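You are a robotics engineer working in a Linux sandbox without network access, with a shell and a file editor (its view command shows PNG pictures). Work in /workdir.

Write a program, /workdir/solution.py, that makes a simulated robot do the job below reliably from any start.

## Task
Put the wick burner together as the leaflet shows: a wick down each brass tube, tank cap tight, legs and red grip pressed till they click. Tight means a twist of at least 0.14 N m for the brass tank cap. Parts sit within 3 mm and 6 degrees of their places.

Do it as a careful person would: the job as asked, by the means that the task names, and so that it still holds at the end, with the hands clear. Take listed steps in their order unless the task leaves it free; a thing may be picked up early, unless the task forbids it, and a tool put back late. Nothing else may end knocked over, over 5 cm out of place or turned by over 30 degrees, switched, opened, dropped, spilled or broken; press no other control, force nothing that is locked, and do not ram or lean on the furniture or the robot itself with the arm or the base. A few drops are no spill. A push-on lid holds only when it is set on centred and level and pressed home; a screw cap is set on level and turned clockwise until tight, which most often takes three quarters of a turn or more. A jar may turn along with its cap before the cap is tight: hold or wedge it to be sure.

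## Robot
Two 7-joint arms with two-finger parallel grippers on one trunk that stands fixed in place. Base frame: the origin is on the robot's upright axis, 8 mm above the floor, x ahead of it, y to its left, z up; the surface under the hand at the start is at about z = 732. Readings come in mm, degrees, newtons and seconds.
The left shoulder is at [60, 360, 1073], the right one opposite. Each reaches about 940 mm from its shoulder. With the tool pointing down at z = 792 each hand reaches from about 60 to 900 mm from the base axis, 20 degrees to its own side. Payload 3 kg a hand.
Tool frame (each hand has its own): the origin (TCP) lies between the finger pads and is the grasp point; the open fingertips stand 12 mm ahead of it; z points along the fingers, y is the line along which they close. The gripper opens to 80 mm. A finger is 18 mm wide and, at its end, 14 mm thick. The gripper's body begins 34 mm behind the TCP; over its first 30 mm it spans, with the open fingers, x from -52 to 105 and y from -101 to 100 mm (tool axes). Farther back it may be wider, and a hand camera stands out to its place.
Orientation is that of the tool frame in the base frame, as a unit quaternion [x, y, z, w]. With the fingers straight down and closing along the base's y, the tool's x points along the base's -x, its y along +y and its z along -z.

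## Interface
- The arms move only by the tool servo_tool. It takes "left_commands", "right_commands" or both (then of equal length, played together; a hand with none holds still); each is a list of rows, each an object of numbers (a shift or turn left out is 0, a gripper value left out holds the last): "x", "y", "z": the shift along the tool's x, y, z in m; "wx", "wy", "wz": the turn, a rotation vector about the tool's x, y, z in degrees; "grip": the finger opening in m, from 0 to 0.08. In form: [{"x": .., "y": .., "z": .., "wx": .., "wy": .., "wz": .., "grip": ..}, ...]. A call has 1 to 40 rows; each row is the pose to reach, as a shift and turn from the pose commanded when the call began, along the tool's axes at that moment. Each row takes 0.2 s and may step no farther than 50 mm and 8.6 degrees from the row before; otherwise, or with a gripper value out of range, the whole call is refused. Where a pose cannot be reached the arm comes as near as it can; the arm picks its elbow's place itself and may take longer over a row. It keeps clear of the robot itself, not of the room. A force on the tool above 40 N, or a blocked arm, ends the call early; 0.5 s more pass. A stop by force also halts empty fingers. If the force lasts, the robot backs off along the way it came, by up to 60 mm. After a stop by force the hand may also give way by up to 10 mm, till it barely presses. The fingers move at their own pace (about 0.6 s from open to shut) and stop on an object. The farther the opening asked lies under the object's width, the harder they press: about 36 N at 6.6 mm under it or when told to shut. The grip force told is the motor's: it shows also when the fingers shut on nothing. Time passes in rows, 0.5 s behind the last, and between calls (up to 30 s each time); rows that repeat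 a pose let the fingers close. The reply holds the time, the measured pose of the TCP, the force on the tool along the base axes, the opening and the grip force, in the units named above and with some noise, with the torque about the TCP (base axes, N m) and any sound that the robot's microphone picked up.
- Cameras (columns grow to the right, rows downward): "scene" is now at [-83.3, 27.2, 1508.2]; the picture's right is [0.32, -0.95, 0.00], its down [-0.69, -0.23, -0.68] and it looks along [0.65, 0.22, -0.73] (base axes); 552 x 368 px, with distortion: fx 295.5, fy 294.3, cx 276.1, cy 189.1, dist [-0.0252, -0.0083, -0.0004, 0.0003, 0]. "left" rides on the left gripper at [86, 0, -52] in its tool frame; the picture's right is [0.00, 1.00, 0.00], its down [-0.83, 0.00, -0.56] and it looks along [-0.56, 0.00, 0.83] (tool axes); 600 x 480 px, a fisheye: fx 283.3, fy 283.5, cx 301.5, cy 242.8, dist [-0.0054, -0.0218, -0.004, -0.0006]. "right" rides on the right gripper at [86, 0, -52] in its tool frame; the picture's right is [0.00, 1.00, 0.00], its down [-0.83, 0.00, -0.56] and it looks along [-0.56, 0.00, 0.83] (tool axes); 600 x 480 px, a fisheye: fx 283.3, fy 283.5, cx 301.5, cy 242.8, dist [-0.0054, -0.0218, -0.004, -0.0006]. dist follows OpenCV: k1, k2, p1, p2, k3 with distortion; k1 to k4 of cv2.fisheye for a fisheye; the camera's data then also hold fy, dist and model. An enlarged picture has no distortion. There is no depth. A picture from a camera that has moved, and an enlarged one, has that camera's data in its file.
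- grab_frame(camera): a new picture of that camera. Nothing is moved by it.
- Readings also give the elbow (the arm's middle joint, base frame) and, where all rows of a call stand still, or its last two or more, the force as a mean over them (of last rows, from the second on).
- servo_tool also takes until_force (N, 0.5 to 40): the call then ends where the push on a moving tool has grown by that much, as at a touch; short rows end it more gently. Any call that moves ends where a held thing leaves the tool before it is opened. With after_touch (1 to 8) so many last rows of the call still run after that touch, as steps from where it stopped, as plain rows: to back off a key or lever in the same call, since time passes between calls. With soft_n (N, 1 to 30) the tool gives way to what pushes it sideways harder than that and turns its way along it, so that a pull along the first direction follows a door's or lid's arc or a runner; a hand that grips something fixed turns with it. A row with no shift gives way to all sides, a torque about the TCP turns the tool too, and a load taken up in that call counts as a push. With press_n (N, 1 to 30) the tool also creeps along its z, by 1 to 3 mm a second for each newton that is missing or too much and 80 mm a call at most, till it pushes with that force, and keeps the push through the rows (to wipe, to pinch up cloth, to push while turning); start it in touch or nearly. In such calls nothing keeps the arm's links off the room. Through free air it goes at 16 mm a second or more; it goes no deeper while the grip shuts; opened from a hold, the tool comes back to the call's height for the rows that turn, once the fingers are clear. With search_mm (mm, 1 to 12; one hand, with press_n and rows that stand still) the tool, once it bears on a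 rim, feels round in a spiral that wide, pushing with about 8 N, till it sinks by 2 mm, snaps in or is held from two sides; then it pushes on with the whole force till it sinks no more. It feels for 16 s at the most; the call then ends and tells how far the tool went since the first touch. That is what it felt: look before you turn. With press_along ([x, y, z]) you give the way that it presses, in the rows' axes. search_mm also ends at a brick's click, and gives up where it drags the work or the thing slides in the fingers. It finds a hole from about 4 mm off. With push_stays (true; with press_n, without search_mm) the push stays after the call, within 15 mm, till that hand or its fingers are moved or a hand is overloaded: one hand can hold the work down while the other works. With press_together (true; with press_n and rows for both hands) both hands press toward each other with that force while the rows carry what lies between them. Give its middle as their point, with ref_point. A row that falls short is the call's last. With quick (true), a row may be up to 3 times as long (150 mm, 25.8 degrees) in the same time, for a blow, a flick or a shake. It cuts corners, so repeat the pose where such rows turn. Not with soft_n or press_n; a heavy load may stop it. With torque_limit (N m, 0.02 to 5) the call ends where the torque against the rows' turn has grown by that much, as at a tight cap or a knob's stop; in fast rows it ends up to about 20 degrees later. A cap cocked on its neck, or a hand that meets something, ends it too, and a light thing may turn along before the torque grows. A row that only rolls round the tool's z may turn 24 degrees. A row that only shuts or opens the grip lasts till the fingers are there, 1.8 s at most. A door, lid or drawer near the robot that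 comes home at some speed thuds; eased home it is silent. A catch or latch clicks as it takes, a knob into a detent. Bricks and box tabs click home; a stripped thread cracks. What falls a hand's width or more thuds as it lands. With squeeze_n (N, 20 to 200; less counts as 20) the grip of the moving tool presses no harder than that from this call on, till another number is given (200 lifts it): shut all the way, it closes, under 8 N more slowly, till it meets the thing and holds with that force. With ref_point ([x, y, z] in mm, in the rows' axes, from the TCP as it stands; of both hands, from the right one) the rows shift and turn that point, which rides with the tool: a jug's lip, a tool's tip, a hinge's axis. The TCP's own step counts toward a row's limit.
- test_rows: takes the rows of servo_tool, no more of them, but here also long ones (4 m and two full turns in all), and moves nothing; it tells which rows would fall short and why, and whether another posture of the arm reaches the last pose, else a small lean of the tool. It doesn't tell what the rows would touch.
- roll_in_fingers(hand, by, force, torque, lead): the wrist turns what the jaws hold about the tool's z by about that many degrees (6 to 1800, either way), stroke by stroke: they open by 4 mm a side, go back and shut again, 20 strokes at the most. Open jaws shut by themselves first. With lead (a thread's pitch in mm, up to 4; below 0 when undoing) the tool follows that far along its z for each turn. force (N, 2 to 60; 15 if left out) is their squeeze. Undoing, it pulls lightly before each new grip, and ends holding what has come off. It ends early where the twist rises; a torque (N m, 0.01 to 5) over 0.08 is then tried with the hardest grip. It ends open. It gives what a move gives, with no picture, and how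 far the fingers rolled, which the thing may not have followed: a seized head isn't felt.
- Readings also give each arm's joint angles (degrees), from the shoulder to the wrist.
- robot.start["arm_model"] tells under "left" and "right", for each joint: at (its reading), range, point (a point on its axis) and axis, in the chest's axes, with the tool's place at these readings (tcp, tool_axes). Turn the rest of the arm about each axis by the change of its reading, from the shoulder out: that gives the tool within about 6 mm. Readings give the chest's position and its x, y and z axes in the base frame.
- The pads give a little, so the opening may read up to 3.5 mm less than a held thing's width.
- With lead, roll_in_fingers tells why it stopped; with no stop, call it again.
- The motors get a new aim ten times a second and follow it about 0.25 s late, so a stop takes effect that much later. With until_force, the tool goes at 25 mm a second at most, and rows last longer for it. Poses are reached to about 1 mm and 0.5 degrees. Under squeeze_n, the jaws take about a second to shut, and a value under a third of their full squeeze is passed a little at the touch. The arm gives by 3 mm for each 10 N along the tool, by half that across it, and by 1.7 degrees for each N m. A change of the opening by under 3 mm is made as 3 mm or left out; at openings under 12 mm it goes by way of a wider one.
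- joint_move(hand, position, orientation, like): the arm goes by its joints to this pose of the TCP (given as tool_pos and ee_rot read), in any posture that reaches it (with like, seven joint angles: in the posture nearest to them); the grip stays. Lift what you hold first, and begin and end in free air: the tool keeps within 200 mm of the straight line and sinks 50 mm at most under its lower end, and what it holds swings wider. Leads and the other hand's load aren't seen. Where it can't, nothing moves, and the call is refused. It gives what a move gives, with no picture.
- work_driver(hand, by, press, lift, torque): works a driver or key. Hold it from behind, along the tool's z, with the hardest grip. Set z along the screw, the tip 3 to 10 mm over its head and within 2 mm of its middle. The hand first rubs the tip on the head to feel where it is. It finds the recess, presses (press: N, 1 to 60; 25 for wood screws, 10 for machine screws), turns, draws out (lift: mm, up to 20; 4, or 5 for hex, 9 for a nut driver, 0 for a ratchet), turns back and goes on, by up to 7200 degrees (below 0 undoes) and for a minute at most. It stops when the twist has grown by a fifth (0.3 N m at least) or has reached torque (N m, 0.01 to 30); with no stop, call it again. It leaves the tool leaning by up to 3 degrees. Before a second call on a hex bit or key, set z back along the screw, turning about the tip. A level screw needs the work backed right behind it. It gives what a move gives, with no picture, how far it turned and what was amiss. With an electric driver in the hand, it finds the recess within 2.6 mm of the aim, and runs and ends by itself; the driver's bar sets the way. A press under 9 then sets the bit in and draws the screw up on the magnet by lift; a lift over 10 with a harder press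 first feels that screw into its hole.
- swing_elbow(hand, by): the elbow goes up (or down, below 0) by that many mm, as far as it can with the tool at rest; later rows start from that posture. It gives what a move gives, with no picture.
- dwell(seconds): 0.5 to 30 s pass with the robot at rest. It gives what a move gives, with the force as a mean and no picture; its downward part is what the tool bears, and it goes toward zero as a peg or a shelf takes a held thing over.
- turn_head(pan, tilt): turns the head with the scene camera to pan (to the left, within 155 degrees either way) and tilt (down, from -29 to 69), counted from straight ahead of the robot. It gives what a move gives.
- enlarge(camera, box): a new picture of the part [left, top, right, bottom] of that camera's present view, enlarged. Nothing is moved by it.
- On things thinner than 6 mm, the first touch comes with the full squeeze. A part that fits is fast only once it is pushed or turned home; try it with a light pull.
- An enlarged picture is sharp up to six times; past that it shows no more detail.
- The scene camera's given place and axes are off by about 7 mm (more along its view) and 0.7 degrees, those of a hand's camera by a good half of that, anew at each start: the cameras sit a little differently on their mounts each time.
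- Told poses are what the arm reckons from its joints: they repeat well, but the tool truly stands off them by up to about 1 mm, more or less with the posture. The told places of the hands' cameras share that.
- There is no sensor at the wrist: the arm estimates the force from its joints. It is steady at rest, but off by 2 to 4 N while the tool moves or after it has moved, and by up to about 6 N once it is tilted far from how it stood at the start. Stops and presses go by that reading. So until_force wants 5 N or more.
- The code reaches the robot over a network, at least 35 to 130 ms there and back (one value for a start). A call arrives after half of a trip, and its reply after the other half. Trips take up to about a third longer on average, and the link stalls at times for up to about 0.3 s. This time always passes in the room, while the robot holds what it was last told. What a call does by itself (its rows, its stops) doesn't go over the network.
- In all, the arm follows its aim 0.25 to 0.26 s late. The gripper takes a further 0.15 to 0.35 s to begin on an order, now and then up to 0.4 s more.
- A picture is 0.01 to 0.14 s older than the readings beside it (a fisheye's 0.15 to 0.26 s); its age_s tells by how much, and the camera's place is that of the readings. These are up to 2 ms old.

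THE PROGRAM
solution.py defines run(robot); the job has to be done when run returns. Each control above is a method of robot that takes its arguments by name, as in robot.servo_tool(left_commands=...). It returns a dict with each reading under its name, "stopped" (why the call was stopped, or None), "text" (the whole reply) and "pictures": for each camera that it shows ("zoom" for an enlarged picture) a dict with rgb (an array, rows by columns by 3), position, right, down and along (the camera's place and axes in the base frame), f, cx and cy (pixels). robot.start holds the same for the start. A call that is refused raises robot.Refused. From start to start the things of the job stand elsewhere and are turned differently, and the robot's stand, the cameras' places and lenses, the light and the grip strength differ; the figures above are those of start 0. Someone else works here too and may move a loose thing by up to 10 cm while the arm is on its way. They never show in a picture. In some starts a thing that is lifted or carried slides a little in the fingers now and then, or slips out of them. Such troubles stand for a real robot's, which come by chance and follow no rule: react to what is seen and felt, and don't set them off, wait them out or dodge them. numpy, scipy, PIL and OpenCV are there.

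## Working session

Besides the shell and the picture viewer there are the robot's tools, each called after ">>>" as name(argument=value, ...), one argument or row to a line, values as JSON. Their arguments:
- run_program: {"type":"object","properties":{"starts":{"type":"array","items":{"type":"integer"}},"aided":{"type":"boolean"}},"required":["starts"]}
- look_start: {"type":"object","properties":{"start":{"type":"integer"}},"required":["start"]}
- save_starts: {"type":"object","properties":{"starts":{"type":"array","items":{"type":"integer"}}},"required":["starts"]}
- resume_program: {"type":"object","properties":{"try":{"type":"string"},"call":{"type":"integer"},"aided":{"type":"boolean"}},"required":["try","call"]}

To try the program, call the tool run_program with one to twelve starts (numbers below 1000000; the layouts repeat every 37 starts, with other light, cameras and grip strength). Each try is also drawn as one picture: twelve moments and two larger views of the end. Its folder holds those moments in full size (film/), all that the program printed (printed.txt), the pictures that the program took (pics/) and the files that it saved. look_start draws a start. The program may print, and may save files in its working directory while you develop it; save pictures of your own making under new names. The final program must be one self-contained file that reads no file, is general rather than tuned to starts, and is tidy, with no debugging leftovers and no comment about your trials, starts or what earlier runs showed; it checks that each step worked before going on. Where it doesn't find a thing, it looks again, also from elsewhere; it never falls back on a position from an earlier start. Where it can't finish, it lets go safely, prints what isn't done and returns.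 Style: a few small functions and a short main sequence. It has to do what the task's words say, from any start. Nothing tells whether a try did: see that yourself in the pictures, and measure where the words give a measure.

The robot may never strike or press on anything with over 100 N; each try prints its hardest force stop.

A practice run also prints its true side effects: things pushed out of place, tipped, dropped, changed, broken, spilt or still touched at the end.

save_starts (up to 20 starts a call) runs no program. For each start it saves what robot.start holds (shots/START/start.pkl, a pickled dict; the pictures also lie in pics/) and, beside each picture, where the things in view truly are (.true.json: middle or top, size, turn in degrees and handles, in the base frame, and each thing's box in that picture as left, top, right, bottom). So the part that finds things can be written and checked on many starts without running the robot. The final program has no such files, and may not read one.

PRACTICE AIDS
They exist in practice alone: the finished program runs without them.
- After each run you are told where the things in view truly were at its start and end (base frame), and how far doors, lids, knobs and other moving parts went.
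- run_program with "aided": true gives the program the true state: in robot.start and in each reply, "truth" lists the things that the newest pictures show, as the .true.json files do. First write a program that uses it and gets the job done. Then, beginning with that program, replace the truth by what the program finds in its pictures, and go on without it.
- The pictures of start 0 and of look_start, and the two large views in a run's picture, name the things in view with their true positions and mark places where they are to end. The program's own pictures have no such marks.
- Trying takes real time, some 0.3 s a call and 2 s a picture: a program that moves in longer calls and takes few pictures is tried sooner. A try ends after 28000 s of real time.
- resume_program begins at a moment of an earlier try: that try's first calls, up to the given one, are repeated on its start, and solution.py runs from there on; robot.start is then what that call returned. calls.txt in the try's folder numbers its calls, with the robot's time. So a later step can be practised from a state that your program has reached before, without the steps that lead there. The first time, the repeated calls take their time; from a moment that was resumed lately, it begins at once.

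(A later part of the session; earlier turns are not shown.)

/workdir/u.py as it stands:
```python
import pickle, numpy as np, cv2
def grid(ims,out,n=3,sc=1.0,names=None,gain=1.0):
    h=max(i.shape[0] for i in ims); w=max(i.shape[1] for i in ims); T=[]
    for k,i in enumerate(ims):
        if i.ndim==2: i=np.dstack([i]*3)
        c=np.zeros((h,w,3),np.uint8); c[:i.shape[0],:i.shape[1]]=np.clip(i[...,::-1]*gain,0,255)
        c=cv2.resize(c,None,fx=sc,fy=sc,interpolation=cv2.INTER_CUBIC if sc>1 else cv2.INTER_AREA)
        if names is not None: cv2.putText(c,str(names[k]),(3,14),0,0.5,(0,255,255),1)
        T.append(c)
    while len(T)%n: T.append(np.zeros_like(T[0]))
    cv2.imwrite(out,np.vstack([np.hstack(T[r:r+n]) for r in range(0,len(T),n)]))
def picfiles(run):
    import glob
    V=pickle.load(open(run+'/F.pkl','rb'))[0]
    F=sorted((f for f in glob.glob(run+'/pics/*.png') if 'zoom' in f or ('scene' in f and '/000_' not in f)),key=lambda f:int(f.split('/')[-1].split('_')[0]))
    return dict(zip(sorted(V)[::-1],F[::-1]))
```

```bash
cd /workdir && cat src/e_bench.py
```

```text
# ---------------------------------------------------------- finding things

class Bench:
    """The arms, and what they have seen of the things on the table."""

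    def __init__(self, robot):
        self.robot, self.arms = robot, [Arm(robot, "left"), Arm(robot, "right")]
        self.burner, self.floor = Thing(TANK, None), 740
        self.things, self.boards = [], np.empty((0, 3))
        self.seats = {kind: [Seat(self.burner, pose(place), kind.entry, kind.drop) for place in kind.places] for kind in LEAFLET}

    def parts(self, kind):
        return [thing for thing in self.things if thing.kind is kind]

    def missing(self, kind):
        return len(self.seats[kind]) - len(self.parts(kind))

    def near(self, points, margin):
        return [thing for thing in self.things if norm((points - thing.middle)[..., :2], axis=-1).min() < thing.shape.size + margin]

    def around(self, centre, but=None):
        """What may hide something at the centre."""
        return [(thing.shape, thing.frame) for thing in self.near(centre, 130) if thing is not but]

    def clearance(self, carrier=None, target=None):
        """A height above all things or, for an arm that carries a part, above those along its way."""
        things = self.near(np.linspace(carrier.aim, target)[:, :3, 3], 180) if carrier else self.things
        tops = [apply(thing.frame, thing.shape.edges[:, :3])[:, 2].max() for thing in things if all(thing is not arm.part for arm in self.arms)]
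        return 25 + max([self.floor + (100 if carrier else 160), *tops])

    def park(self, but=None):
        for arm in self.arms:
            if arm.twisted or arm is not but and norm(arm.aim - arm.home) > 5:
                self.go_home(arm)

    def go_home(self, arm):
        with suppress(OutOfReach):
            self.cross(arm, arm.home)
        arm.take_posture(PLAIN_POSTURE)

    def travel(self, arm, target, opening=None):
        """Brings the hand to above the target, starting afresh from home if the arm winds up on the way."""
        with suppress(OutOfReach):
            self.cross(arm, target, opening)
            if not arm.twisted or arm.can_follow([target]):
                return
        self.go_home(arm)
        self.cross(arm, target, opening)

    def cross(self, arm, target, opening=None):
        load, step = (apply(arm.hold, arm.part.shape.edges[:, :3]), 20) if arm.part else (0 * UP, 45)
        *way, last = arm.way(arm.aim, target, self.clearance(arm.part and arm, target), load)
        for tool in way:
            if norm(tool - arm.aim) > 1:
                arm.go(tool, step=step, wait=0)
        arm.go(last, step=step, grip=opening)

    def views(self, centre, radius, slant=10, screens=()):
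        """Pictures of a place from two sides, at about that slant from straight above, and past the screens."""
        arm = min(self.arms, key=lambda arm: abs(norm((centre - arm.shoulder)[:2]) - 450))
        back = pose(-CAMERA - (250 + 0.65 * radius) * np.array([-0.35, 0, 0.937]))
        self.park(but=arm)
        views = []
        for side in (1, -1):
            options = []
            for swivel, tilt in itertools.product((45, 60, 75), range(40, -50, -10)):
                tool = hand_pose(centre, bearing(centre - arm.shoulder) + side * swivel, tilt) @ back
                spare, _, ease = arm.strain(tool)
                cramped = max(0, 20 - spare, 120 - norm((apply(tool, -207 * UP) - arm.shoulder)[:2]) / 2, 20 - 100 * ease)
                hidden = any(shape.hides(frame, [centre], apply(tool, CAMERA))[0] for shape, frame in screens)
                options.append((abs(20 - tilt - slant) + swivel / 2 + 3 * cramped + 70 * hidden, tool))
            with suppress(OutOfReach):
                self.travel(arm, min(options, key=first)[1], 80)
            views.append(arm.look(centre, radius))
        return views

    def stations(self):
        """Places to look at round the burner, with their radius; those beside it first."""
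        ahead = (bearing(self.burner.frame[:3, 0]) + 45) % 90 - 45
        spots = [(300, 100), (300, -100), (90, 180), (520, 90), (520, -90), (330, 50), (330, -50)]
        return [(self.burner.frame[:3, 3] + polar(distance, ahead + angle, 20), 230) for distance, angle in spots]

    def tank_guesses(self):
        """Where the tank was last seen, and where the head's camera shows one."""
        if self.things:
            yield self.burner.frame
        for pan in (0, 25, -25):
            self.park()
            self.robot.turn_head(pan=pan, tilt=47)
            picture = self.robot.grab_frame(camera="scene")["pictures"]["scene"]
            yield from candidates([View(picture, camera_pose(picture))], TANK_RIM, BLUISH, [pose(self.floor * UP)], (700, 0), 600, 1)

    def find_burner(self):
        """Finds the burner's round head, and then its turn from the posts that stand round it."""
        burner = self.burner
        head = Shape(*[profile for profile in burner.shape.profiles if norm(profile[0][:2]) < 10])
        posts = Shape(*[profile for profile in burner.shape.profiles if norm(profile[0][:2]) > 10])
        for guess in self.tank_guesses():
            views = self.views(apply(guess, 40 * UP), 160)
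            heads = candidates(views, head, ANY, [pose((self.floor + up) * UP) for up in (-12, 0, 12)], guess[:3, 3], 90, 4)
            _, axis = best_fit(views, head, heads, [4, 4, 6, 0, 0, 0])
            turned = max((axis @ spin(turn) for turn in range(0, 360, 3)), key=lambda frame: agreement(views, posts, frame, [(head, axis)]))
            score, frame = best_fit(views, burner.shape, [turned, guess], [1, 1, 2, 0, 0, 2])
            show('burner', views, burner.shape, frame)
            if score > 0.4:
                for rider in [thing for thing in self.things[1:] if norm((thing.middle - burner.middle)[:2]) < 110]:
                    rider.frame = frame @ inv(burner.frame) @ rider.frame
                burner.frame, burner.sure, self.floor = frame, True, frame[2, 3]
                self.things[:1] = [burner]
                return
        raise Lost("the tank is not to be seen")

    def note_board(self, views, centre):
        grid = np.moveaxis(np.mgrid[-240:240:2, -240:240:2, 0:1][..., 0], 0, -1) + [*centre[:2], self.floor + BOARD]
        brown = np.all([view.coloured(BROWN)[view.pixels(grid)] for view in views], 0)
        brown = np.uint8(cv2.blur(brown.astype(np.float32), (5, 5)) > 0.7)
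        _, patches = cv2.connectedComponents(cv2.dilate(brown, np.ones((21, 21))))
        if brown.any():
            board = np.argwhere((brown * patches == np.bincount(patches[brown > 0]).argmax()).T)
            self.boards = np.vstack([self.boards, grid[cv2.fillConvexPoly(0 * brown, cv2.convexHull(board), 1) > 0]])

    def sightings(self, views, kind, shape, tilts, levels, centre, reach, guesses=()):
        """(agreement, pose) of the parts of a kind that show in the views and are not known yet, best first."""
        turns = range(0, 360, 15) if shape.round else range(0, 120, 4)
        rests = [resting(shape, tilt, turn, self.floor + level) for level in levels
                 for tilt in (tilts if shape.round else [0]) for turn in (turns if tilt or not shape.round else [0])]
        found = []
        for frame in [*guesses, *candidates(views, shape, kind.colour, rests, centre, reach, len(kind.places) + 5)]:
            doubt = 6 * (lean(frame) > 5)
            frame = fit(views, shape, frame, [2, 2, len(levels), doubt, doubt, max(doubt, 2)], self.around(frame[:3, 3]))
            found.append((Outline(views, shape, frame, self.around(frame[:3, 3])), frame))
        taken = [part.middle for part in self.parts(kind)]
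        for outline, frame in sorted(found, key=lambda sighting: -sighting[0].evidence()):
            if outline.support() > 0.38 and all(norm((apply(frame, kind.shape.middle) - middle)[:2]) > 15 for middle in taken):
                taken.append(apply(frame, kind.shape.middle))
                yield outline.support(), frame

    def levels(self, centre):
        """Of the surfaces near the centre on which a part may rest."""
        return (0, BOARD, TANK_TOP, HEAD_TOP) if self.burner in self.near(centre, 0) else (0, BOARD)

    def inspect(self, kind, shape, frame):
        """Looks closely at a part that seems to be at the frame, and notes how it really lies."""
        centre = apply(frame, kind.shape.middle)
        views = self.views(centre, kind.shape.size + 25, 30, self.around(centre))
        score, frame = next(self.sightings(views, kind, shape, (0, 15, 30, 90), self.levels(centre), centre, 0, [frame]), (0, frame))
        show('inspect', views, shape, frame)
        if score > 0.55:
            self.things.append(Thing(shape, frame, kind))

    def survey(self):
        """Looks round the burner until all parts have been seen as they are laid out."""
        for number, (centre, radius) in enumerate(self.stations()):
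            kinds = sorted(filter(self.missing, LEAFLET), key=lambda kind: -kind.shape.radius)
            if not kinds:
                return
            views = self.views(centre, radius)
            if number < 2:
                self.note_board(views, centre)
            for kind in kinds:
                shape, levels = (kind.shape.joined(kind.holder), [BOARD]) if kind.holder else (kind.shape, (0, BOARD))
                may_lie = not kind.holder and shape.radius < 30
                seen = self.sightings(views, kind, shape, (0, 20, 90) if may_lie else [0], levels, centre, radius + 30)
                for score, frame in list(seen)[:self.missing(kind) + 1]:
                    log('survey', kind.name, round(score, 2), frame[:3, 3].round(), round(lean(frame)), self.missing(kind))
                    if self.missing(kind) and (may_lie or score < 0.47):
                        self.inspect(kind, shape, frame)
                    elif self.missing(kind):
                        self.things.append(Thing(shape, frame, kind))

    def seek(self, kind, *places):
        """Looks for a part that has strayed: at the places, on the burner, and all round it."""
        tilts = (0, 20, 55, 75, 90) + (145, 180) * (not kind.reversible)
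        for centre, radius in [*places, (self.burner.middle, 140), *self.stations()]:
            if self.missing(kind):
                seen = self.sightings(self.views(centre, radius), kind, kind.shape, tilts, self.levels(centre), centre, radius)
                for score, frame in itertools.islice(seen, 3):
                    log('seek', kind.name, round(score, 2), frame[:3, 3].round(), round(lean(frame)), self.missing(kind))
                    if self.missing(kind):
                        self.inspect(kind, kind.shape, frame)

    def catch_up(self, kind):
        """Looks for whatever may no longer be where it was seen, and for the loose parts next to it."""
        if not self.burner.sure:
            self.find_burner()
        doubtful = [thing for thing in self.things if thing.kind and not thing.sure]
        beside = [thing for part in doubtful for thing in self.near(part.middle, 50) if thing.kind and not thing.kind.holder]
        for part in dict.fromkeys(beside + doubtful):
            self.unhold(part)
            self.things.remove(part)
            self.inspect(part.kind, part.shape, part.frame)
            self.seek(part.kind, (np.r_[part.middle[:2], self.floor + 30], 100 + part.shape.size))
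        if not self.parts(kind):
            self.seek(kind)
        if not self.parts(kind):
            raise Lost(f"a {kind.name} is not to be seen")

    def unhold(self, part):
        """From now on, a part and its holder count as two things."""
        if part.shape is not part.kind.shape:
            part.shape = part.kind.shape
            self.things.append(Thing(part.kind.holder, part.frame))

    def measure(self, thing, views, spread):
        """Updates a thing's pose from views of it, the newest last."""
        others = self.around(thing.middle, thing)
        frame = fit(views, thing.shape, thing.frame, spread, others)
        show('measure', views, thing.shape, frame, others, thing.frame)
        if belies(views[-1], thing.shape, frame, others, 0.55 if thing.kind else 0.33):
            thing.sure = False
            raise Failed(f"the {thing.kind.name if thing.kind else 'burner'} is not where it should be")
        thing.frame = frame
```

```bash
cd /workdir && cat src/f_job.py src/z_dev.py; cat mk.sh; cat x3.py
```

```text
# --------------------------------------------------------------- handling

def stops_for(bench, kind, relief):
    """Where a part may be set down to be taken anew: on a board, on the tank or in an empty holder."""
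    burner, shape = bench.burner, kind.shape
    rests = [resting(shape, 90, turn, 0) for turn in range(0, 180 if kind.reversible else 360, 45) if shape.radius < 30]
    rests += [np.eye(4)] * (not kind.holder)
    stops = [Seat(burner, inv(burner.frame) @ pose(point) @ rest) for point in relief.clearings(min(shape.size, 35) + 12) for rest in rests]
    stops += [Seat(burner, pose(polar(100, turn, TANK_TOP))) for turn in range(0, 360, 60) if shape.size < 20]
    return stops + [Seat(holder, np.eye(4), kind.holder.height) for holder in bench.things
                    if holder.shape is kind.holder and all(norm(holder.frame - part.frame) > 8 for part in bench.parts(kind))]


def feasible(bench, move):
    """Asks the arm whether it can make the move, and notes a pose that it declines."""
    bench.park(but=move.arm)
    start, way = move.arm.aim, []
    for tool in move.tools():
        way += move.arm.way(start, tool, bench.clearance(), inv(move.grasp.tool)[:3, 3] * bool(way)) + [tool]
        start = tool
        if not move.arm.can_follow(way):
            move.arm.refused.append(tool)
            return False
    return True


def choose(bench, kind):
    """The next move for a kind of part: a plain one if there is one. Parts that have left their holders come first."""
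    parts = [part for part in bench.parts(kind) if not part.fast]
    parts = [part for part in parts if part.shape is kind.shape] or parts
    relief = Relief(bench.floor, bench.boards, bench.things)
    height = bench.clearance() + kind.holds[0].tool[2, 3] + 8
    for thorough in (False, True) if parts else ():
        stops, limit = (stops_for(bench, kind, relief), NEVER) if thorough else ([], 50)
        for move in moves(relief, bench.arms, kind.grasps(thorough), parts, stops, bench.seats[kind], height, limit):
            if feasible(bench, move):
                return move
    raise Failed(f"there is no way to bring the {kind.name} to its place")


def pick(bench, move):
    arm, part, kind, grasp = move.arm, move.part, move.part.kind, move.grasp.tool
    part.frame = part.frame @ move.turns[0]
    doubt = 3 if lean(part.frame) > 5 else 0.7 * bool(kind.holder)
    spread = np.array([2, 2, 1.5, doubt, doubt, max(doubt, 1)])
    bench.travel(arm, part.frame @ grasp, move.grasp.width + GAP)
    wide = arm.look(part.middle, part.shape.size + 20)
    bench.measure(part, [wide], spread)
    arm.go(raised(part.frame @ grasp, 45), until_force=10)
    close = arm.look(part.middle, part.shape.size + 8)
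    bench.measure(part, [wide, close, close], spread)
    part.sure = False
    arm.go(raised(part.frame @ grasp, 36))
    arm.move(part.frame @ grasp, step=3, until_force=7)
    if arm.tool[2, 3] > (part.frame @ grasp)[2, 3] + (6 if lean(part.frame) > 45 else 3):
        arm.refused.append(part.frame @ grasp)
        raise Failed(f"something is in the way at the {kind.name}")
    arm.shut()
    bench.unhold(part)
    error = inv(arm.tool) @ part.frame @ grasp
    arm.part, arm.width = part, move.grasp.width
    arm.hold = pose(error[:3, 3] * [1, 0, 1], turn_of(error) * [0, 1, 0]) @ inv(grasp)


def lift(arm):
    feel_hold(arm)
    if arm.move(raised(arm.aim, 25), step=3, until_force=10):
        raise Failed(f"the {arm.part.kind.name} does not come away")
    feel_hold(arm)


def feel_hold(arm):
    if arm.squeeze < 8 or not max(0.8, 0.8 * arm.width - 2) < arm.opening < arm.width + 3:
        raise Failed(f"the {arm.part.kind.name} is not in the fingers as it should be")


def measure_hold(bench, arm):
    """Updates how the part sits in the fingers, also when it has slid."""
    feel_hold(arm)
    part, frame = arm.part, arm.tool @ arm.hold
    views = [arm.look(apply(frame, part.shape.middle), part.shape.size + 10)]
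    spreads = [0.3, 0.3, 0.3, 0.7, 1, 0.7], [part.shape.radius / 15, 0.3, 5, 0.7, 5, 0.7]
    pinch = pose(apply(arm.tool, BITES[0]), turn_of(frame))
    part.frame = refit(views, part.shape, frame, *spreads, bench.around(frame[:3, 3], part), pinch)
    show('hold', views, part.shape, part.frame, bench.around(frame[:3, 3], part), frame)
    arm.hold = inv(arm.tool) @ part.frame


def place(bench, move):
    arm, part, seat = move.arm, move.part, move.seat

    def tool(height):
        return raised(seat.frame, height) @ move.turns[1] @ inv(arm.hold)

    def engaged():
        offset = (arm.tool @ arm.hold - seat.frame)[:3, 3]
        return offset[2] < (seat.entry + seat.drop) / 2 and norm(offset[:2]) < 8

    bench.travel(arm, tool(0))
    measure_hold(bench, arm)
    wide = arm.look(seat.base.middle, seat.base.shape.size + 10)
    bench.measure(seat.base, [wide], [2, 2, 1, 0, 0, 1.5])
    for attempt in range(4):
        arm.go(tool(seat.entry + 12), until_force=10)
        measure_hold(bench, arm)
        close = arm.look(apply(seat.frame, seat.entry * UP), part.shape.radius + 40)
        bench.measure(seat.base, [wide, close, close], [1, 1, 1, 0, 0, 0.5])
        arm.go(tool(seat.entry + 5))
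        arm.move(tool(seat.drop - 2), step=2, until_force=7)
        log('height', (arm.tool @ arm.hold - seat.frame)[:3, 3])
        if attempt and not engaged():
            arm.press(8, search_mm=4)
            log('height after search', (arm.tool @ arm.hold - seat.frame)[:3, 3])
        feel_hold(arm)
        if engaged():
            return
    raise Failed(f"the {part.kind.name} does not go into its place")


def release(arm):
    part, arm.part = arm.part, None
    part.frame = arm.tool @ arm.hold
    arm.move(arm.aim, grip=arm.width + GAP, wait=3)


def set_down(bench, arm, frame):
    """Brings the part, if it is still held, as near to the frame as may be, lowers it until it touches and lets go."""
    tool = frame @ inv(arm.hold)
    with suppress(Failed):
        if arm.opening > 0.8:
            if norm((tool - arm.aim)[:2, 3]) > 10 or norm(turn_of(inv(tool) @ arm.aim)) > 10:
                bench.travel(arm, tool)
            arm.go(raised(tool, 25), until_force=10)
    with suppress(Failed):
        if arm.opening > 0.8:
            arm.go(raised(arm.aim, tool[2, 3] - arm.aim[2, 3] - 1), step=3, until_force=6)
    release(arm)


def click(arm):
    for _ in range(3):
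        arm.press(28)
        if "snap" in arm.sounds or "click" in arm.sounds:
            return True
    return False


def screw_tight(bench, cap):
    """Turns the cap in short strokes that keep the hand off the burner's head, until the twist rises thrice in a row."""
    arm = min(bench.arms, key=lambda arm: norm(cap.middle - arm.shoulder))
    outward = bearing(cap.middle - bench.burner.middle)
    heading = min(outward + 30, outward + 210, key=lambda heading: abs(arm.strain(hand_pose(cap.middle, heading - 30, 0))[1] + 40))
    tight = 0
    for stroke in range(30):
        if stroke % 6 == 0 or tight:
            bench.travel(arm, hand_pose(cap.middle, heading, 0), 42)
            bench.measure(bench.burner, [arm.look(bench.burner.middle, 135)], [2, 2, 1, 0, 0, 1.5])
        start = hand_pose(apply(bench.burner.frame, NECK + 20 * UP), heading, 0)
        arm.go(start, **({"until_force": 10} if arm.aim[2, 3] > start[2, 3] + 20 else {}))
        reply = bench.robot.roll_in_fingers(hand=arm.name, by=60, force=20, torque=0.25, lead=3)
        tight = tight + 1 if "twist" in str(arm.read(reply)) else 0
        arm.aim, arm.free_moves = arm.tool, 0
        if tight == 3:
            return True
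    return False


def transfer(bench, move):
    """Takes a part to a seat and, if it is to click there, presses it home."""
    arm, part = move.arm, move.part
    clicks = move.seat in bench.seats[part.kind] and part.kind.fastening == "click"
    pick(bench, move)
    origin, arm.sounds = part.frame, ""
    try:
        lift(arm)
        if not move.seat.entry:
            return set_down(bench, arm, move.seat.frame @ move.turns[1])
        place(bench, move)
    except (Failed, bench.robot.Refused):
        set_down(bench, arm, origin)
        raise
    part.fast = clicks and click(arm)
    release(arm)
    part.frame, part.sure = move.seat.frame @ move.turns[1], True
    if clicks and not part.fast:
        raise Failed(f"the {part.kind.name} does not click")


def confirm(bench, part, seat):
    """Looks whether a part sits right, and if so counts it as a piece of the burner."""
    burner, kind = bench.burner, part.kind
    middle = apply(seat.frame, part.shape.middle)
    views, others = bench.views(middle, part.shape.size + 45, 40), bench.around(middle, part)
    bench.measure(burner, views, [1, 1, 1, 0, 0, 0.5])
    for view in views:
        view.align(burner.shape, burner.frame)
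    seated = swung(part.frame, UP, seat.frame[:3, 3])
    part.frame = refit(views, part.shape, seated, [0.4, 0.4, 0.4, 0.8, 0.8, 0.3], [2, 2, 5, 3, 3, 1], others)
    part.sure = agreement(views, part.shape, part.frame, others) > 0.4
    show('confirm', views, part.shape, part.frame, others)
    log('CONFIRM', kind.name, part.middle - middle, lean(part.frame).round(1), ['%.2f' % agreement([v], part.shape, part.frame, others) for v in views])
    if not part.sure:
        raise Failed(f"the {kind.name} is not in its place")
    if norm(part.middle - middle) < 3.5 and lean(part.frame) < 6:
        bench.seats[kind].remove(seat)
        bench.things.remove(part)
        burner.shape = burner.shape.joined(part.shape, apply(inv(burner.frame), part.middle) - part.shape.middle)
        checkpoint(bench, kind, bench.seats[kind])
        return True


def advance(bench, kind):
    """Finishes and checks a part that seems to be in its place; failing that, brings one there."""
    bench.catch_up(kind)
    for part, seat in itertools.product(bench.parts(kind), bench.seats[kind]):
        if norm((part.frame - seat.frame)[:3, 3]) < 12:
            part.fast = part.fast or kind.fastening == "thread" and screw_tight(bench, part)
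            if (part.fast or not kind.fastening) and confirm(bench, part, seat):
                return
    transfer(bench, choose(bench, kind))


def install(bench, kind):
    problem = Failed(f"the {kind.name} does not sit right")
    for _ in range(2 * len(kind.places) + 8):
        try:
            advance(bench, kind)
        except (Failed, bench.robot.Refused) as setback:
            log('SETBACK', setback)
            problem, bench.burner.sure = setback, False
        if not bench.seats[kind]:
            return
    raise problem


def run(robot):
    bench, steps = Bench(robot), list(LEAFLET)
    try:
        for arm in bench.arms:
            arm.calibrate()
        bench.find_burner()
        bench.survey()
        while steps:
            install(bench, steps[0])
            steps.pop(0)
        print("The burner is assembled.")
    except (Failed, Lost, robot.Refused) as problem:
        print(f"Stopped: {problem}. Not done: {', '.join(kind.name for kind in steps)}.")
    with suppress(Failed, robot.Refused):
        bench.park()


# DEV
import pickle, time, os, traceback
np.set_printoptions(suppress=True, precision=2, linewidth=220)
LOG = open('log.txt', 'w'); N = [0, 0]; T0 = time.time()
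def log(*a):
    print('[%d %.0fs]' % (N[0], time.time() - T0), *a, file=LOG, flush=True)
    if a[0] == 'SETBACK': print(N[0], str(a[1])[:70])
def show(name, views, shape, frame, others=(), before=None):
    views = list(dict.fromkeys(views)); ims = []
    for v in views:
        im = np.clip(v.rgb * 1.35, 0, 255).astype(np.uint8)[..., ::-1].copy()
        _, *t = Outline([v], shape, frame, others, 500).parts[0]; s = v.distances[(t[1], *v.pixels(t[0]))] < 1 + .2 * t[2]
        for u, k in zip(v.project(t[0]), s): cv2.circle(im, (int(round(u[0])), int(round(u[1]))), 1, (0, 255, 0) if k else (255, 0, 255), -1)
        ims.append(cv2.resize(im, (600, 600)))
    N[1] += 1; fn = 'o%03d_%s' % (N[1], name); cv2.imwrite(fn + '.jpg', np.hstack(ims), [1, 88])
    d = '' if before is None else 'd %s rot %s' % (frame[:3, 3] - before[:3, 3], turn_of(frame @ inv(before)))
    log(fn, 'r%.0f' % shape.radius, ['%.2f' % agreement([v], shape, frame, others) for v in views], frame[:3, 3], 'lean %.1f' % lean(frame), d)
    FITS.append((fn, [v.call for v in views], shape.profiles, frame, before, [(s.profiles, f) for s, f in others]))
FITS, VIEWS, JOINTS = [], {}, []
_init = View.__init__
def _vinit(self, picture, camera, tool=None, opening=80):
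    _init(self, picture, camera, tool, opening); self.call = N[0]
    VIEWS[N[0]] = ({k: picture[k] for k in ('f', 'cx', 'cy')}, camera, tool, opening)
View.__init__ = _vinit
def checkpoint(bench, kind, seats):
    log('DONE', kind.name, len(seats))
class Spy:
    def __init__(s, robot): s.r, s.start, s.Refused = robot, robot.start, robot.Refused
    def __getattr__(s, name):
        def call(**kw):
            N[0] += 1; r = getattr(s.r, name)(**kw)
            h = kw.get('hand') or next((k.split('_')[0] for k in kw if k.endswith('_commands')), None)
            if h and name != 'test_rows': JOINTS.append((N[0], h, r[h + '_tool_pos'], r[h + '_joint angles'], r[h + '_opening']))
            opt = {k: v for k, v in kw.items() if not k.endswith('_commands') and k != 'press_along'}
            if name == 'test_rows':
                if r.get(h + ' hand would fall short'): log('test_rows', r['text'][:400])
            elif h and (opt or r.get('stopped') or r.get('heard') or 'out of reach' in r['text']):
                ex = {k: str(v)[:200] for k, v in r.items() if (k not in s.start and 'allow' not in k and 'mean' not in k and 'stop' not in k and k != 'truth') or (k == 'stopped' and v)}
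                log('  ', h[0], 't%.0f' % r['time'], opt, r[h + '_tool_pos'], 'F', r[h + '_wrist_force'], 'op', r[h + '_opening'], r[h + '_gripper_force'], ex or '', *([r[h + '_joint angles']] if 'squeeze_n' in kw else []))
            return r
        return call
_run = run
WICKS = 8
_install = install
def install(bench, kind):
    if kind.name == 'wick':
        pickle.dump((bench.floor, bench.boards, [(t.kind and t.kind.name, t.frame) for t in bench.things]), open('B.pkl', 'wb'))
        del bench.seats[kind][WICKS:]
    _install(bench, kind)
def run(robot):
    try: _run(Spy(robot))
    except Exception: log(traceback.format_exc()); print(traceback.format_exc()[-600:])
    finally: pickle.dump(JOINTS, open('J.pkl', 'wb')); pickle.dump((VIEWS, FITS), open('F.pkl', 'wb')); log('END cpu %.0f' % time.process_time())
#!/bin/bash
# mk.sh [final]
cd /workdir
if [ "$1" = final ]; then cat src/[a-f]_*.py | grep -vE '^\s*(log|show|checkpoint)\(' > solution.py; else cat src/[a-f]_*.py src/z_dev.py > solution.py; fi
python3 -m py_compile solution.py && wc -l solution.py

# EXPERIMENT: deliberate drops with the real recovery
DROP = {'wick': 6}
_place, rng = place, np.random.default_rng()
def place(bench, move):
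    arm, name = move.arm, move.part.kind.name
    if DROP.get(name) and move.seat.base is bench.burner and DROP.get('last') != (name, len(bench.seats[move.part.kind])):
        DROP[name] -= 1; DROP['last'] = (name, len(bench.seats[move.part.kind]))
        target = move.tools()[1]
        way = arm.way(arm.aim, target, bench.clearance(arm, target), apply(arm.hold, arm.part.shape.edges[:, :3]))
        a, b = way[0], way[0].copy(); b[:3, 3] += rng.uniform(0.02, 1) * (way[-1] - a)[:3, 3]
        arm.go(a); n = int(norm((b - a)[:3, 3]) / 20) + 2
        rows = [arm.row(b, (j + 1) / n) for j in range(n)]; rows[-2]['grip'] = min(80, arm.width + 12) / 1000
        arm.read(bench.robot.servo_tool(**{arm.name + '_commands': rows})); arm.aim = arm.tool
        arm.move(raised(arm.aim, 20)); arm.shut()
        raise Failed('DEV DROP')
    _place(bench, move)
_install2 = install
def install(bench, kind):
    if kind.name not in ('wick',): raise Lost('DEV END')
    try: _install2(bench, kind)
    except (Failed, Lost) as e: log('SETBACK', 'GAVE UP %s' % e)
WICKS = 8
```

```bash
cd /workdir && cat rv.py sh.py lg.py ed.py && ls runs | grep -E '^(020|029)' && grep -h "_inspect" runs/029_start*/log.txt | cut -c1-110 | head -80
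```

```text
# replay helpers: views and fits of a logged run
import glob,pickle,sys
exec(''.join(open(f).read() for f in sorted(glob.glob('/workdir/src/[a-f]_*.py'))))
from u import picfiles,grid
np.set_printoptions(suppress=True,precision=1,linewidth=200)
def log(*a): pass
def show(*a): pass
class Run:
    def __init__(s,name):
        s.dir=sorted(glob.glob('/workdir/runs/'+(name if '_' in name else '*start'+name)))[-1]
        s.V,s.F=pickle.load(open(s.dir+'/F.pkl','rb')); s.files=picfiles(s.dir)
    def view(s,call):
        p,c,t,o=s.V[call]; v=View(dict(p,rgb=cv2.imread(s.files[call])[...,::-1].copy()),c,t,o)
        if not hasattr(s,'W'):
            J=pickle.load(open(s.dir+'/J.pkl','rb')); s.W={}; best={'left':np.ones(3),'right':np.ones(3)}
            for k in sorted(s.V)[:150]:
                if s.V[k][2] is None: continue
                h=[j[1] for j in J if j[0]<k][-1]; best[h]=max(best[h],np.percentile(cv2.imread(s.files[k])[::4,::4,::-1],85,axis=(0,1))+3,key=min); s.W[k]=best[h]
        w=s.W.get(call,s.W[max(s.W)]); v.own=v.white
        if min(v.white/w)<.55: v.white=.8*w
        return v
    def fit(s,n):
        fn,calls,prof,frame,before,others=s.F[n-1]
        return [s.view(c) for c in calls],shape_of(prof),frame,before,[(shape_of(p),f) for p,f in others]
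def shape_of(prof):
    sh=Shape(*prof)
    for k in LEAFLET:
        if abs(k.shape.radius-sh.radius)<.6 and len(k.shape.profiles)==len(prof): return k.shape
    return sh
def kind_of(shape): return next(k for k in LEAFLET if k.shape is shape)
def overlay(v,shape,frame,others=(),gain=1.3):
    im=np.clip(v.rgb*gain,0,255).astype(np.uint8)
    _,*t=Outline([v],shape,frame,others,500).parts[0]; s=v.distances[(t[1],*v.pixels(t[0]))]<1+.2*t[2]
    for u,k in zip(v.project(t[0]),s): cv2.circle(im,(int(round(u[0])),int(round(u[1]))),2,(0,255,0) if k else (255,0,255),-1)
    return im
import sys,glob,cv2,numpy as np
from u import *
# sh.py RUN ncols scale items ; item: oNNN overlay number or pNNN picture call number
run=glob.glob('/workdir/runs/'+sys.argv[1])[-1]; ims=[];N=[]
for a in sys.argv[4:]:
    r=run
    if ':' in a: r,a=a.split(':'); r=sorted(glob.glob('/workdir/runs/*start'+r))[-1]
    f=glob.glob(f'{r}/o{int(a[1:]):03d}_*')[0] if a[0]=='o' else picfiles(r)[int(a[1:])]; im=cv2.imread(f)[...,::-1]
    for x in (range(0,im.shape[1],600) if a[0]=='o' else [0]): ims.append(im[:,x:x+600]); N.append(r.split('start')[1]+' '+f.split('/')[-1])
grid(ims,'/workdir/v/a.png',int(sys.argv[2]),float(sys.argv[3]),N)
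import sys,re,glob
# lg.py START|RUN from to [regex]
a=sys.argv[1]; run=sorted(glob.glob('/workdir/runs/'+(a if '_' in a else '*start'+a)))[-1]; lo,hi=int(sys.argv[2]),int(sys.argv[3]); pat=sys.argv[4] if len(sys.argv)>4 else '.'
for l in open(run+'/log.txt'):
    m=re.match(r'\[(\d+) \d+s\]',l)
    if not m or not lo<=int(m[1])<=hi or not re.search(pat,l) or ("until_force': 10}" in l and 'stopped' not in l) or "'like'" in l or ("'strokes': '1'" in l and 'stopped' not in l): continue
    l=m[1]+l[m.end():]
    for x,y in [(r'stopped in row (\d+) \(\w+ hand\): ',r'row\1 '),('the force on the tool changed by as much as was asked','FORCE'),(r'; the commanded pose.*?(one|got)',''),(r"[{}',\"]",''),('until_force: ','uf'),(r'_measure',''),(r'hand: \w+ by.*?lead: 3','roll'),(r'(\d\.\d)\d(?=[^a-z]*(lean|rot|$))',r'\1') ,(r' +',' '),(r'\[ ','['),(r' \]',']')]:
        if 'lean|' in x and ']' in l: i=l.index(']'); l=l[:i]+re.sub(x,y,l[i:])
        else: l=re.sub(x,y,l)
    print(l.rstrip()[:260])
def ed(p,*pairs):
    p='/workdir/src/'+p+'.py'; s=open(p).read()
    for a,b in zip(pairs[::2],pairs[1::2]):
        assert s.count(a)==1,(s.count(a),a); s=s.replace(a,b)
    open(p,'w').write(s)
020_start1
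020_start3
020_start5
020_start8
029_start26
029_start28
029_start29
029_start30
029_start32
029_start33
[28 201s] o002_inspect r30 ['0.79', '0.77'] [ 555.23 -583.88  746.42] lean 0.0 
[32 217s] o003_inspect r16 ['0.82', '0.83'] [ 589.95 -454.12  745.85] lean 0.0 
[36 231s] o004_inspect r10 ['0.82', '0.78'] [ 546.25 -449.83  746.46] lean 0.4 
[69 302s] o008_inspect r111 ['0.70', '0.72'] [595.12  18.62 743.34] lean 0.0 
[75 316s] o009_inspect r3 ['0.58', '0.40'] [616.21  -7.9  746.57] lean 87.1 
[83 361s] o010_inspect r3 ['0.81', '0.86'] [565.79 -53.07 755.67] lean 98.0 
[115 427s] o014_inspect r111 ['0.67', '0.69'] [595.18  18.48 743.04] lean 0.0 
[121 438s] o015_inspect r3 ['0.80', '0.21'] [570.11 -50.59 744.43] lean 8.6 
[141 487s] o019_inspect r111 ['0.65', '0.68'] [595.03  18.41 743.28] lean 0.0 
[147 500s] o020_inspect r3 ['0.84', '0.84'] [554.29 -86.87 755.09] lean 90.1 
[207 603s] o032_inspect r111 ['0.70', '0.70'] [595.27  18.23 743.33] lean 0.0 
[215 616s] o033_inspect r3 ['0.72', '0.66'] [611.33 121.2  743.99] lean 0.6 
[277 730s] o045_inspect r111 ['0.66', '0.72'] [594.95  18.6  743.8 ] lean 0.0 
[285 741s] o046_inspect r3 ['0.18', '0.88'] [650.62  83.17 748.64] lean 92.2 
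[21 136s] o002_inspect r30 ['0.02', '0.08'] [394.16  -7.01 768.14] lean 94.7 
[31 200s] o003_inspect r30 ['0.77', '0.76'] [ 513.28 -594.47  747.4 ] lean 0.0 
[35 214s] o004_inspect r16 ['0.80', '0.76'] [ 563.15 -469.75  747.45] lean 0.0 
[39 225s] o005_inspect r10 ['0.80', '0.76'] [ 511.76 -459.93  746.59] lean 0.0 
[70 288s] o009_inspect r3 ['0.14', '0.66'] [629.87  95.32 741.85] lean 15.6 
[78 342s] o010_inspect r3 ['0.59', '0.84'] [623.72 109.35 749.52] lean 90.0 
[143 479s] o022_inspect r111 ['0.64', '0.64'] [692.73 -42.28 746.7 ] lean 0.0 
[147 488s] o023_inspect r3 ['0.71', '0.76'] [660.5  -14.41 753.31] lean 91.3 
[205 596s] o035_inspect r3 ['0.85', '0.82'] [ 677.56 -319.46  821.99] lean 90.7 
[28 216s] o002_inspect r30 ['0.66', '0.64'] [ 688.41 -403.77  753.89] lean 1.1 
[32 229s] o003_inspect r16 ['0.80', '0.77'] [ 688.75 -270.65  751.95] lean 0.0 
[36 242s] o004_inspect r10 ['0.80', '0.77'] [ 595.68 -219.99  742.13] lean 1.5 
[83 341s] o008_inspect r111 ['0.65', '0.71'] [654.4  173.21 747.3 ] lean 0.0 
[91 354s] o009_inspect r3 ['0.72', '0.94'] [663.68 126.7  754.41] lean 86.3 
[153 486s] o021_inspect r111 ['0.67', '0.71'] [654.23 173.03 747.78] lean 0.0 
[161 498s] o022_inspect r3 ['0.49', '0.52'] [734.38  36.37 794.64] lean 95.6 
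[192 559s] o026_inspect r3 ['0.50', '0.53'] [744.28 -12.81 790.67] lean 83.9 
[226 625s] o030_inspect r3 ['0.46', '0.57'] [743.22 -10.96 790.23] lean 83.0 
[259 690s] o034_inspect r111 ['0.58', '0.66'] [654.37 173.2  747.2 ] lean 0.0 
[267 705s] o035_inspect r3 ['0.48', '0.41'] [692.39  26.43 844.1 ] lean 98.9 
[281 772s] o036_inspect r3 ['0.72', '0.48'] [739.5 142.6 757. ] lean 89.3 
[312 866s] o040_inspect r111 ['0.61', '0.66'] [655.28 175.69 747.79] lean 0.0 
[319 882s] o041_inspect r3 ['0.69', '0.39'] [739.26 142.11 758.48] lean 90.6 
[333 936s] o042_inspect r3 ['0.73', '0.47'] [692.52 160.53 757.77] lean 89.9 
[364 1049s] o046_inspect r111 ['0.59', '0.65'] [655.31 174.99 747.36] lean 0.0 
[371 1065s] o047_inspect r3 ['0.71', '0.43'] [739.58 141.81 757.23] lean 89.7 
[402 1186s] o051_inspect r111 ['0.56', '0.69'] [655.44 175.68 747.33] lean 0.0 
[409 1202s] o052_inspect r3 ['0.61', '0.44'] [740.38 142.76 754.83] lean 90.1 
[423 1263s] o053_inspect r3 ['0.68', '0.41'] [693.01 160.56 758.25] lean 90.5 
[431 1274s] o054_inspect r3 ['0.74', '0.34'] [641.39 265.31 759.74] lean 90.3 
[443 1368s] o055_inspect r3 ['0.56', '0.50'] [924.43 -72.83 750.3 ] lean 90.8 
[452 1385s] o056_inspect r3 ['0.46', '0.61'] [927.22 -26.12 769.12] lean 28.3 
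[460 1400s] o057_inspect r3 ['0.69', '0.54'] [925.87 -82.41 750.76] lean 90.8 
[28 177s] o002_inspect r30 ['0.80', '0.84'] [ 679.12 -543.75  757.38] lean 0.1 
[32 194s] o003_inspect r16 ['0.77', '0.75'] [ 683.69 -409.13  756.18] lean 1.0 
[36 209s] o004_inspect r10 ['0.75', '0.68'] [ 583.09 -342.11  746.31] lean 0.0 
[69 277s] o008_inspect r111 ['0.56', '0.70'] [709.89  38.84 756.94] lean 0.0 
[75 291s] o009_inspect r3 ['0.77', '0.74'] [688.69 -97.86 744.2 ] lean 1.0 
[96 342s] o013_inspect r111 ['0.62', '0.70'] [709.91  39.27 757.15] lean 0.0 
[102 354s] o014_inspect r3 ['0.74', '0.77'] [689.04 -97.12 746.65] lean 0.6 
[161 468s] o026_inspect r111 ['0.69', '0.69'] [709.99  38.94 757.59] lean 0.0 
[167 480s] o027_inspect r3 ['0.00', '0.67'] [ 685.97 -125.85  757.55] lean 22.1 
[175 516s] o028_inspect r3 ['0.57', '0.72'] [ 668.92 -121.36  751.85] lean 92.0 
[200 572s] o031_inspect r111 ['0.71', '0.67'] [710.21  39.11 757.49] lean 0.0 
[208 583s] o032_inspect r3 ['0.91', '0.60'] [564.   -13.96 762.91] lean 90.3 
[271 711s] o044_inspect r111 ['0.62', '0.72'] [708.98  38.6  758.52] lean 0.0 
[279 722s] o045_inspect r3 ['0.75', '0.31'] [650.21  27.78 759.98] lean 12.7 
[341 833s] o057_inspect r111 ['0.46', '0.75'] [709.93  39.02 756.59] lean 0.0 
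[349 846s] o058_inspect r3 ['0.66', '0.00'] [676.41  69.68 759.91] lean 14.6 
[364 900s] o059_inspect r3 ['0.83', '0.72'] [672.83  66.43 762.24] lean 88.8 
[426 1033s] o071_inspect r111 ['0.66', '0.70'] [709.74  39.53 757.03] lean 0.0 
[434 1046s] o072_inspect r3 ['0.64', '0.90'] [691.96  63.41 759.13] lean 88.7 
[519 1251s] o090_inspect r111 ['0.64', '0.63'] [709.97  39.16 756.43] lean 0.0 
[527 1263s] o091_inspect r3 ['0.77', '0.26'] [689.96 163.79 758.3 ] lean 0.0 
[28 222s] o002_inspect r30 ['0.80', '0.76'] [ 610.81 -483.97  748.84] lean 0.1 
[32 237s] o003_inspect r16 ['0.86', '0.89'] [ 631.4  -351.37  748.19] lean 0.0 
[37 254s] o004_inspect r10 ['0.73', '0.76'] [ 536.84 -275.42  738.11] lean 0.0 
[72 334s] o008_inspect r111 ['0.66', '0.68'] [707.68  72.54 745.05] lean 0.0 
[79 347s] o009_inspect r3 ['0.75', '0.73'] [595.63 150.63 744.75] lean 1.8 
[145 465s] o021_inspect r111 ['0.63', '0.68'] [707.42  72.53 745.45] lean 0.0 
[153 478s] o022_inspect r3 ['0.83', '0.59'] [653.81  41.76 748.27] lean 44.3 
[218 603s] o034_inspect r111 ['0.59', '0.66'] [706.37  71.39 745.78] lean 0.0 
[224 615s] o035_inspect r3 ['0.82', '0.21'] [677.65 -31.99 751.99] lean 21.1 
[282 729s] o047_inspect r3 ['0.79', '0.76'] [ 717.37 -113.32  818.82] lean 0.0 
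[345 840s] o059_inspect r111 ['0.66', '0.66'] [707.18  71.56 745.21] lean 0.0 
[351 855s] o060_inspect r3 ['0.61', '0.21'] [721.75 -44.96 743.62] lean 38.9 
```

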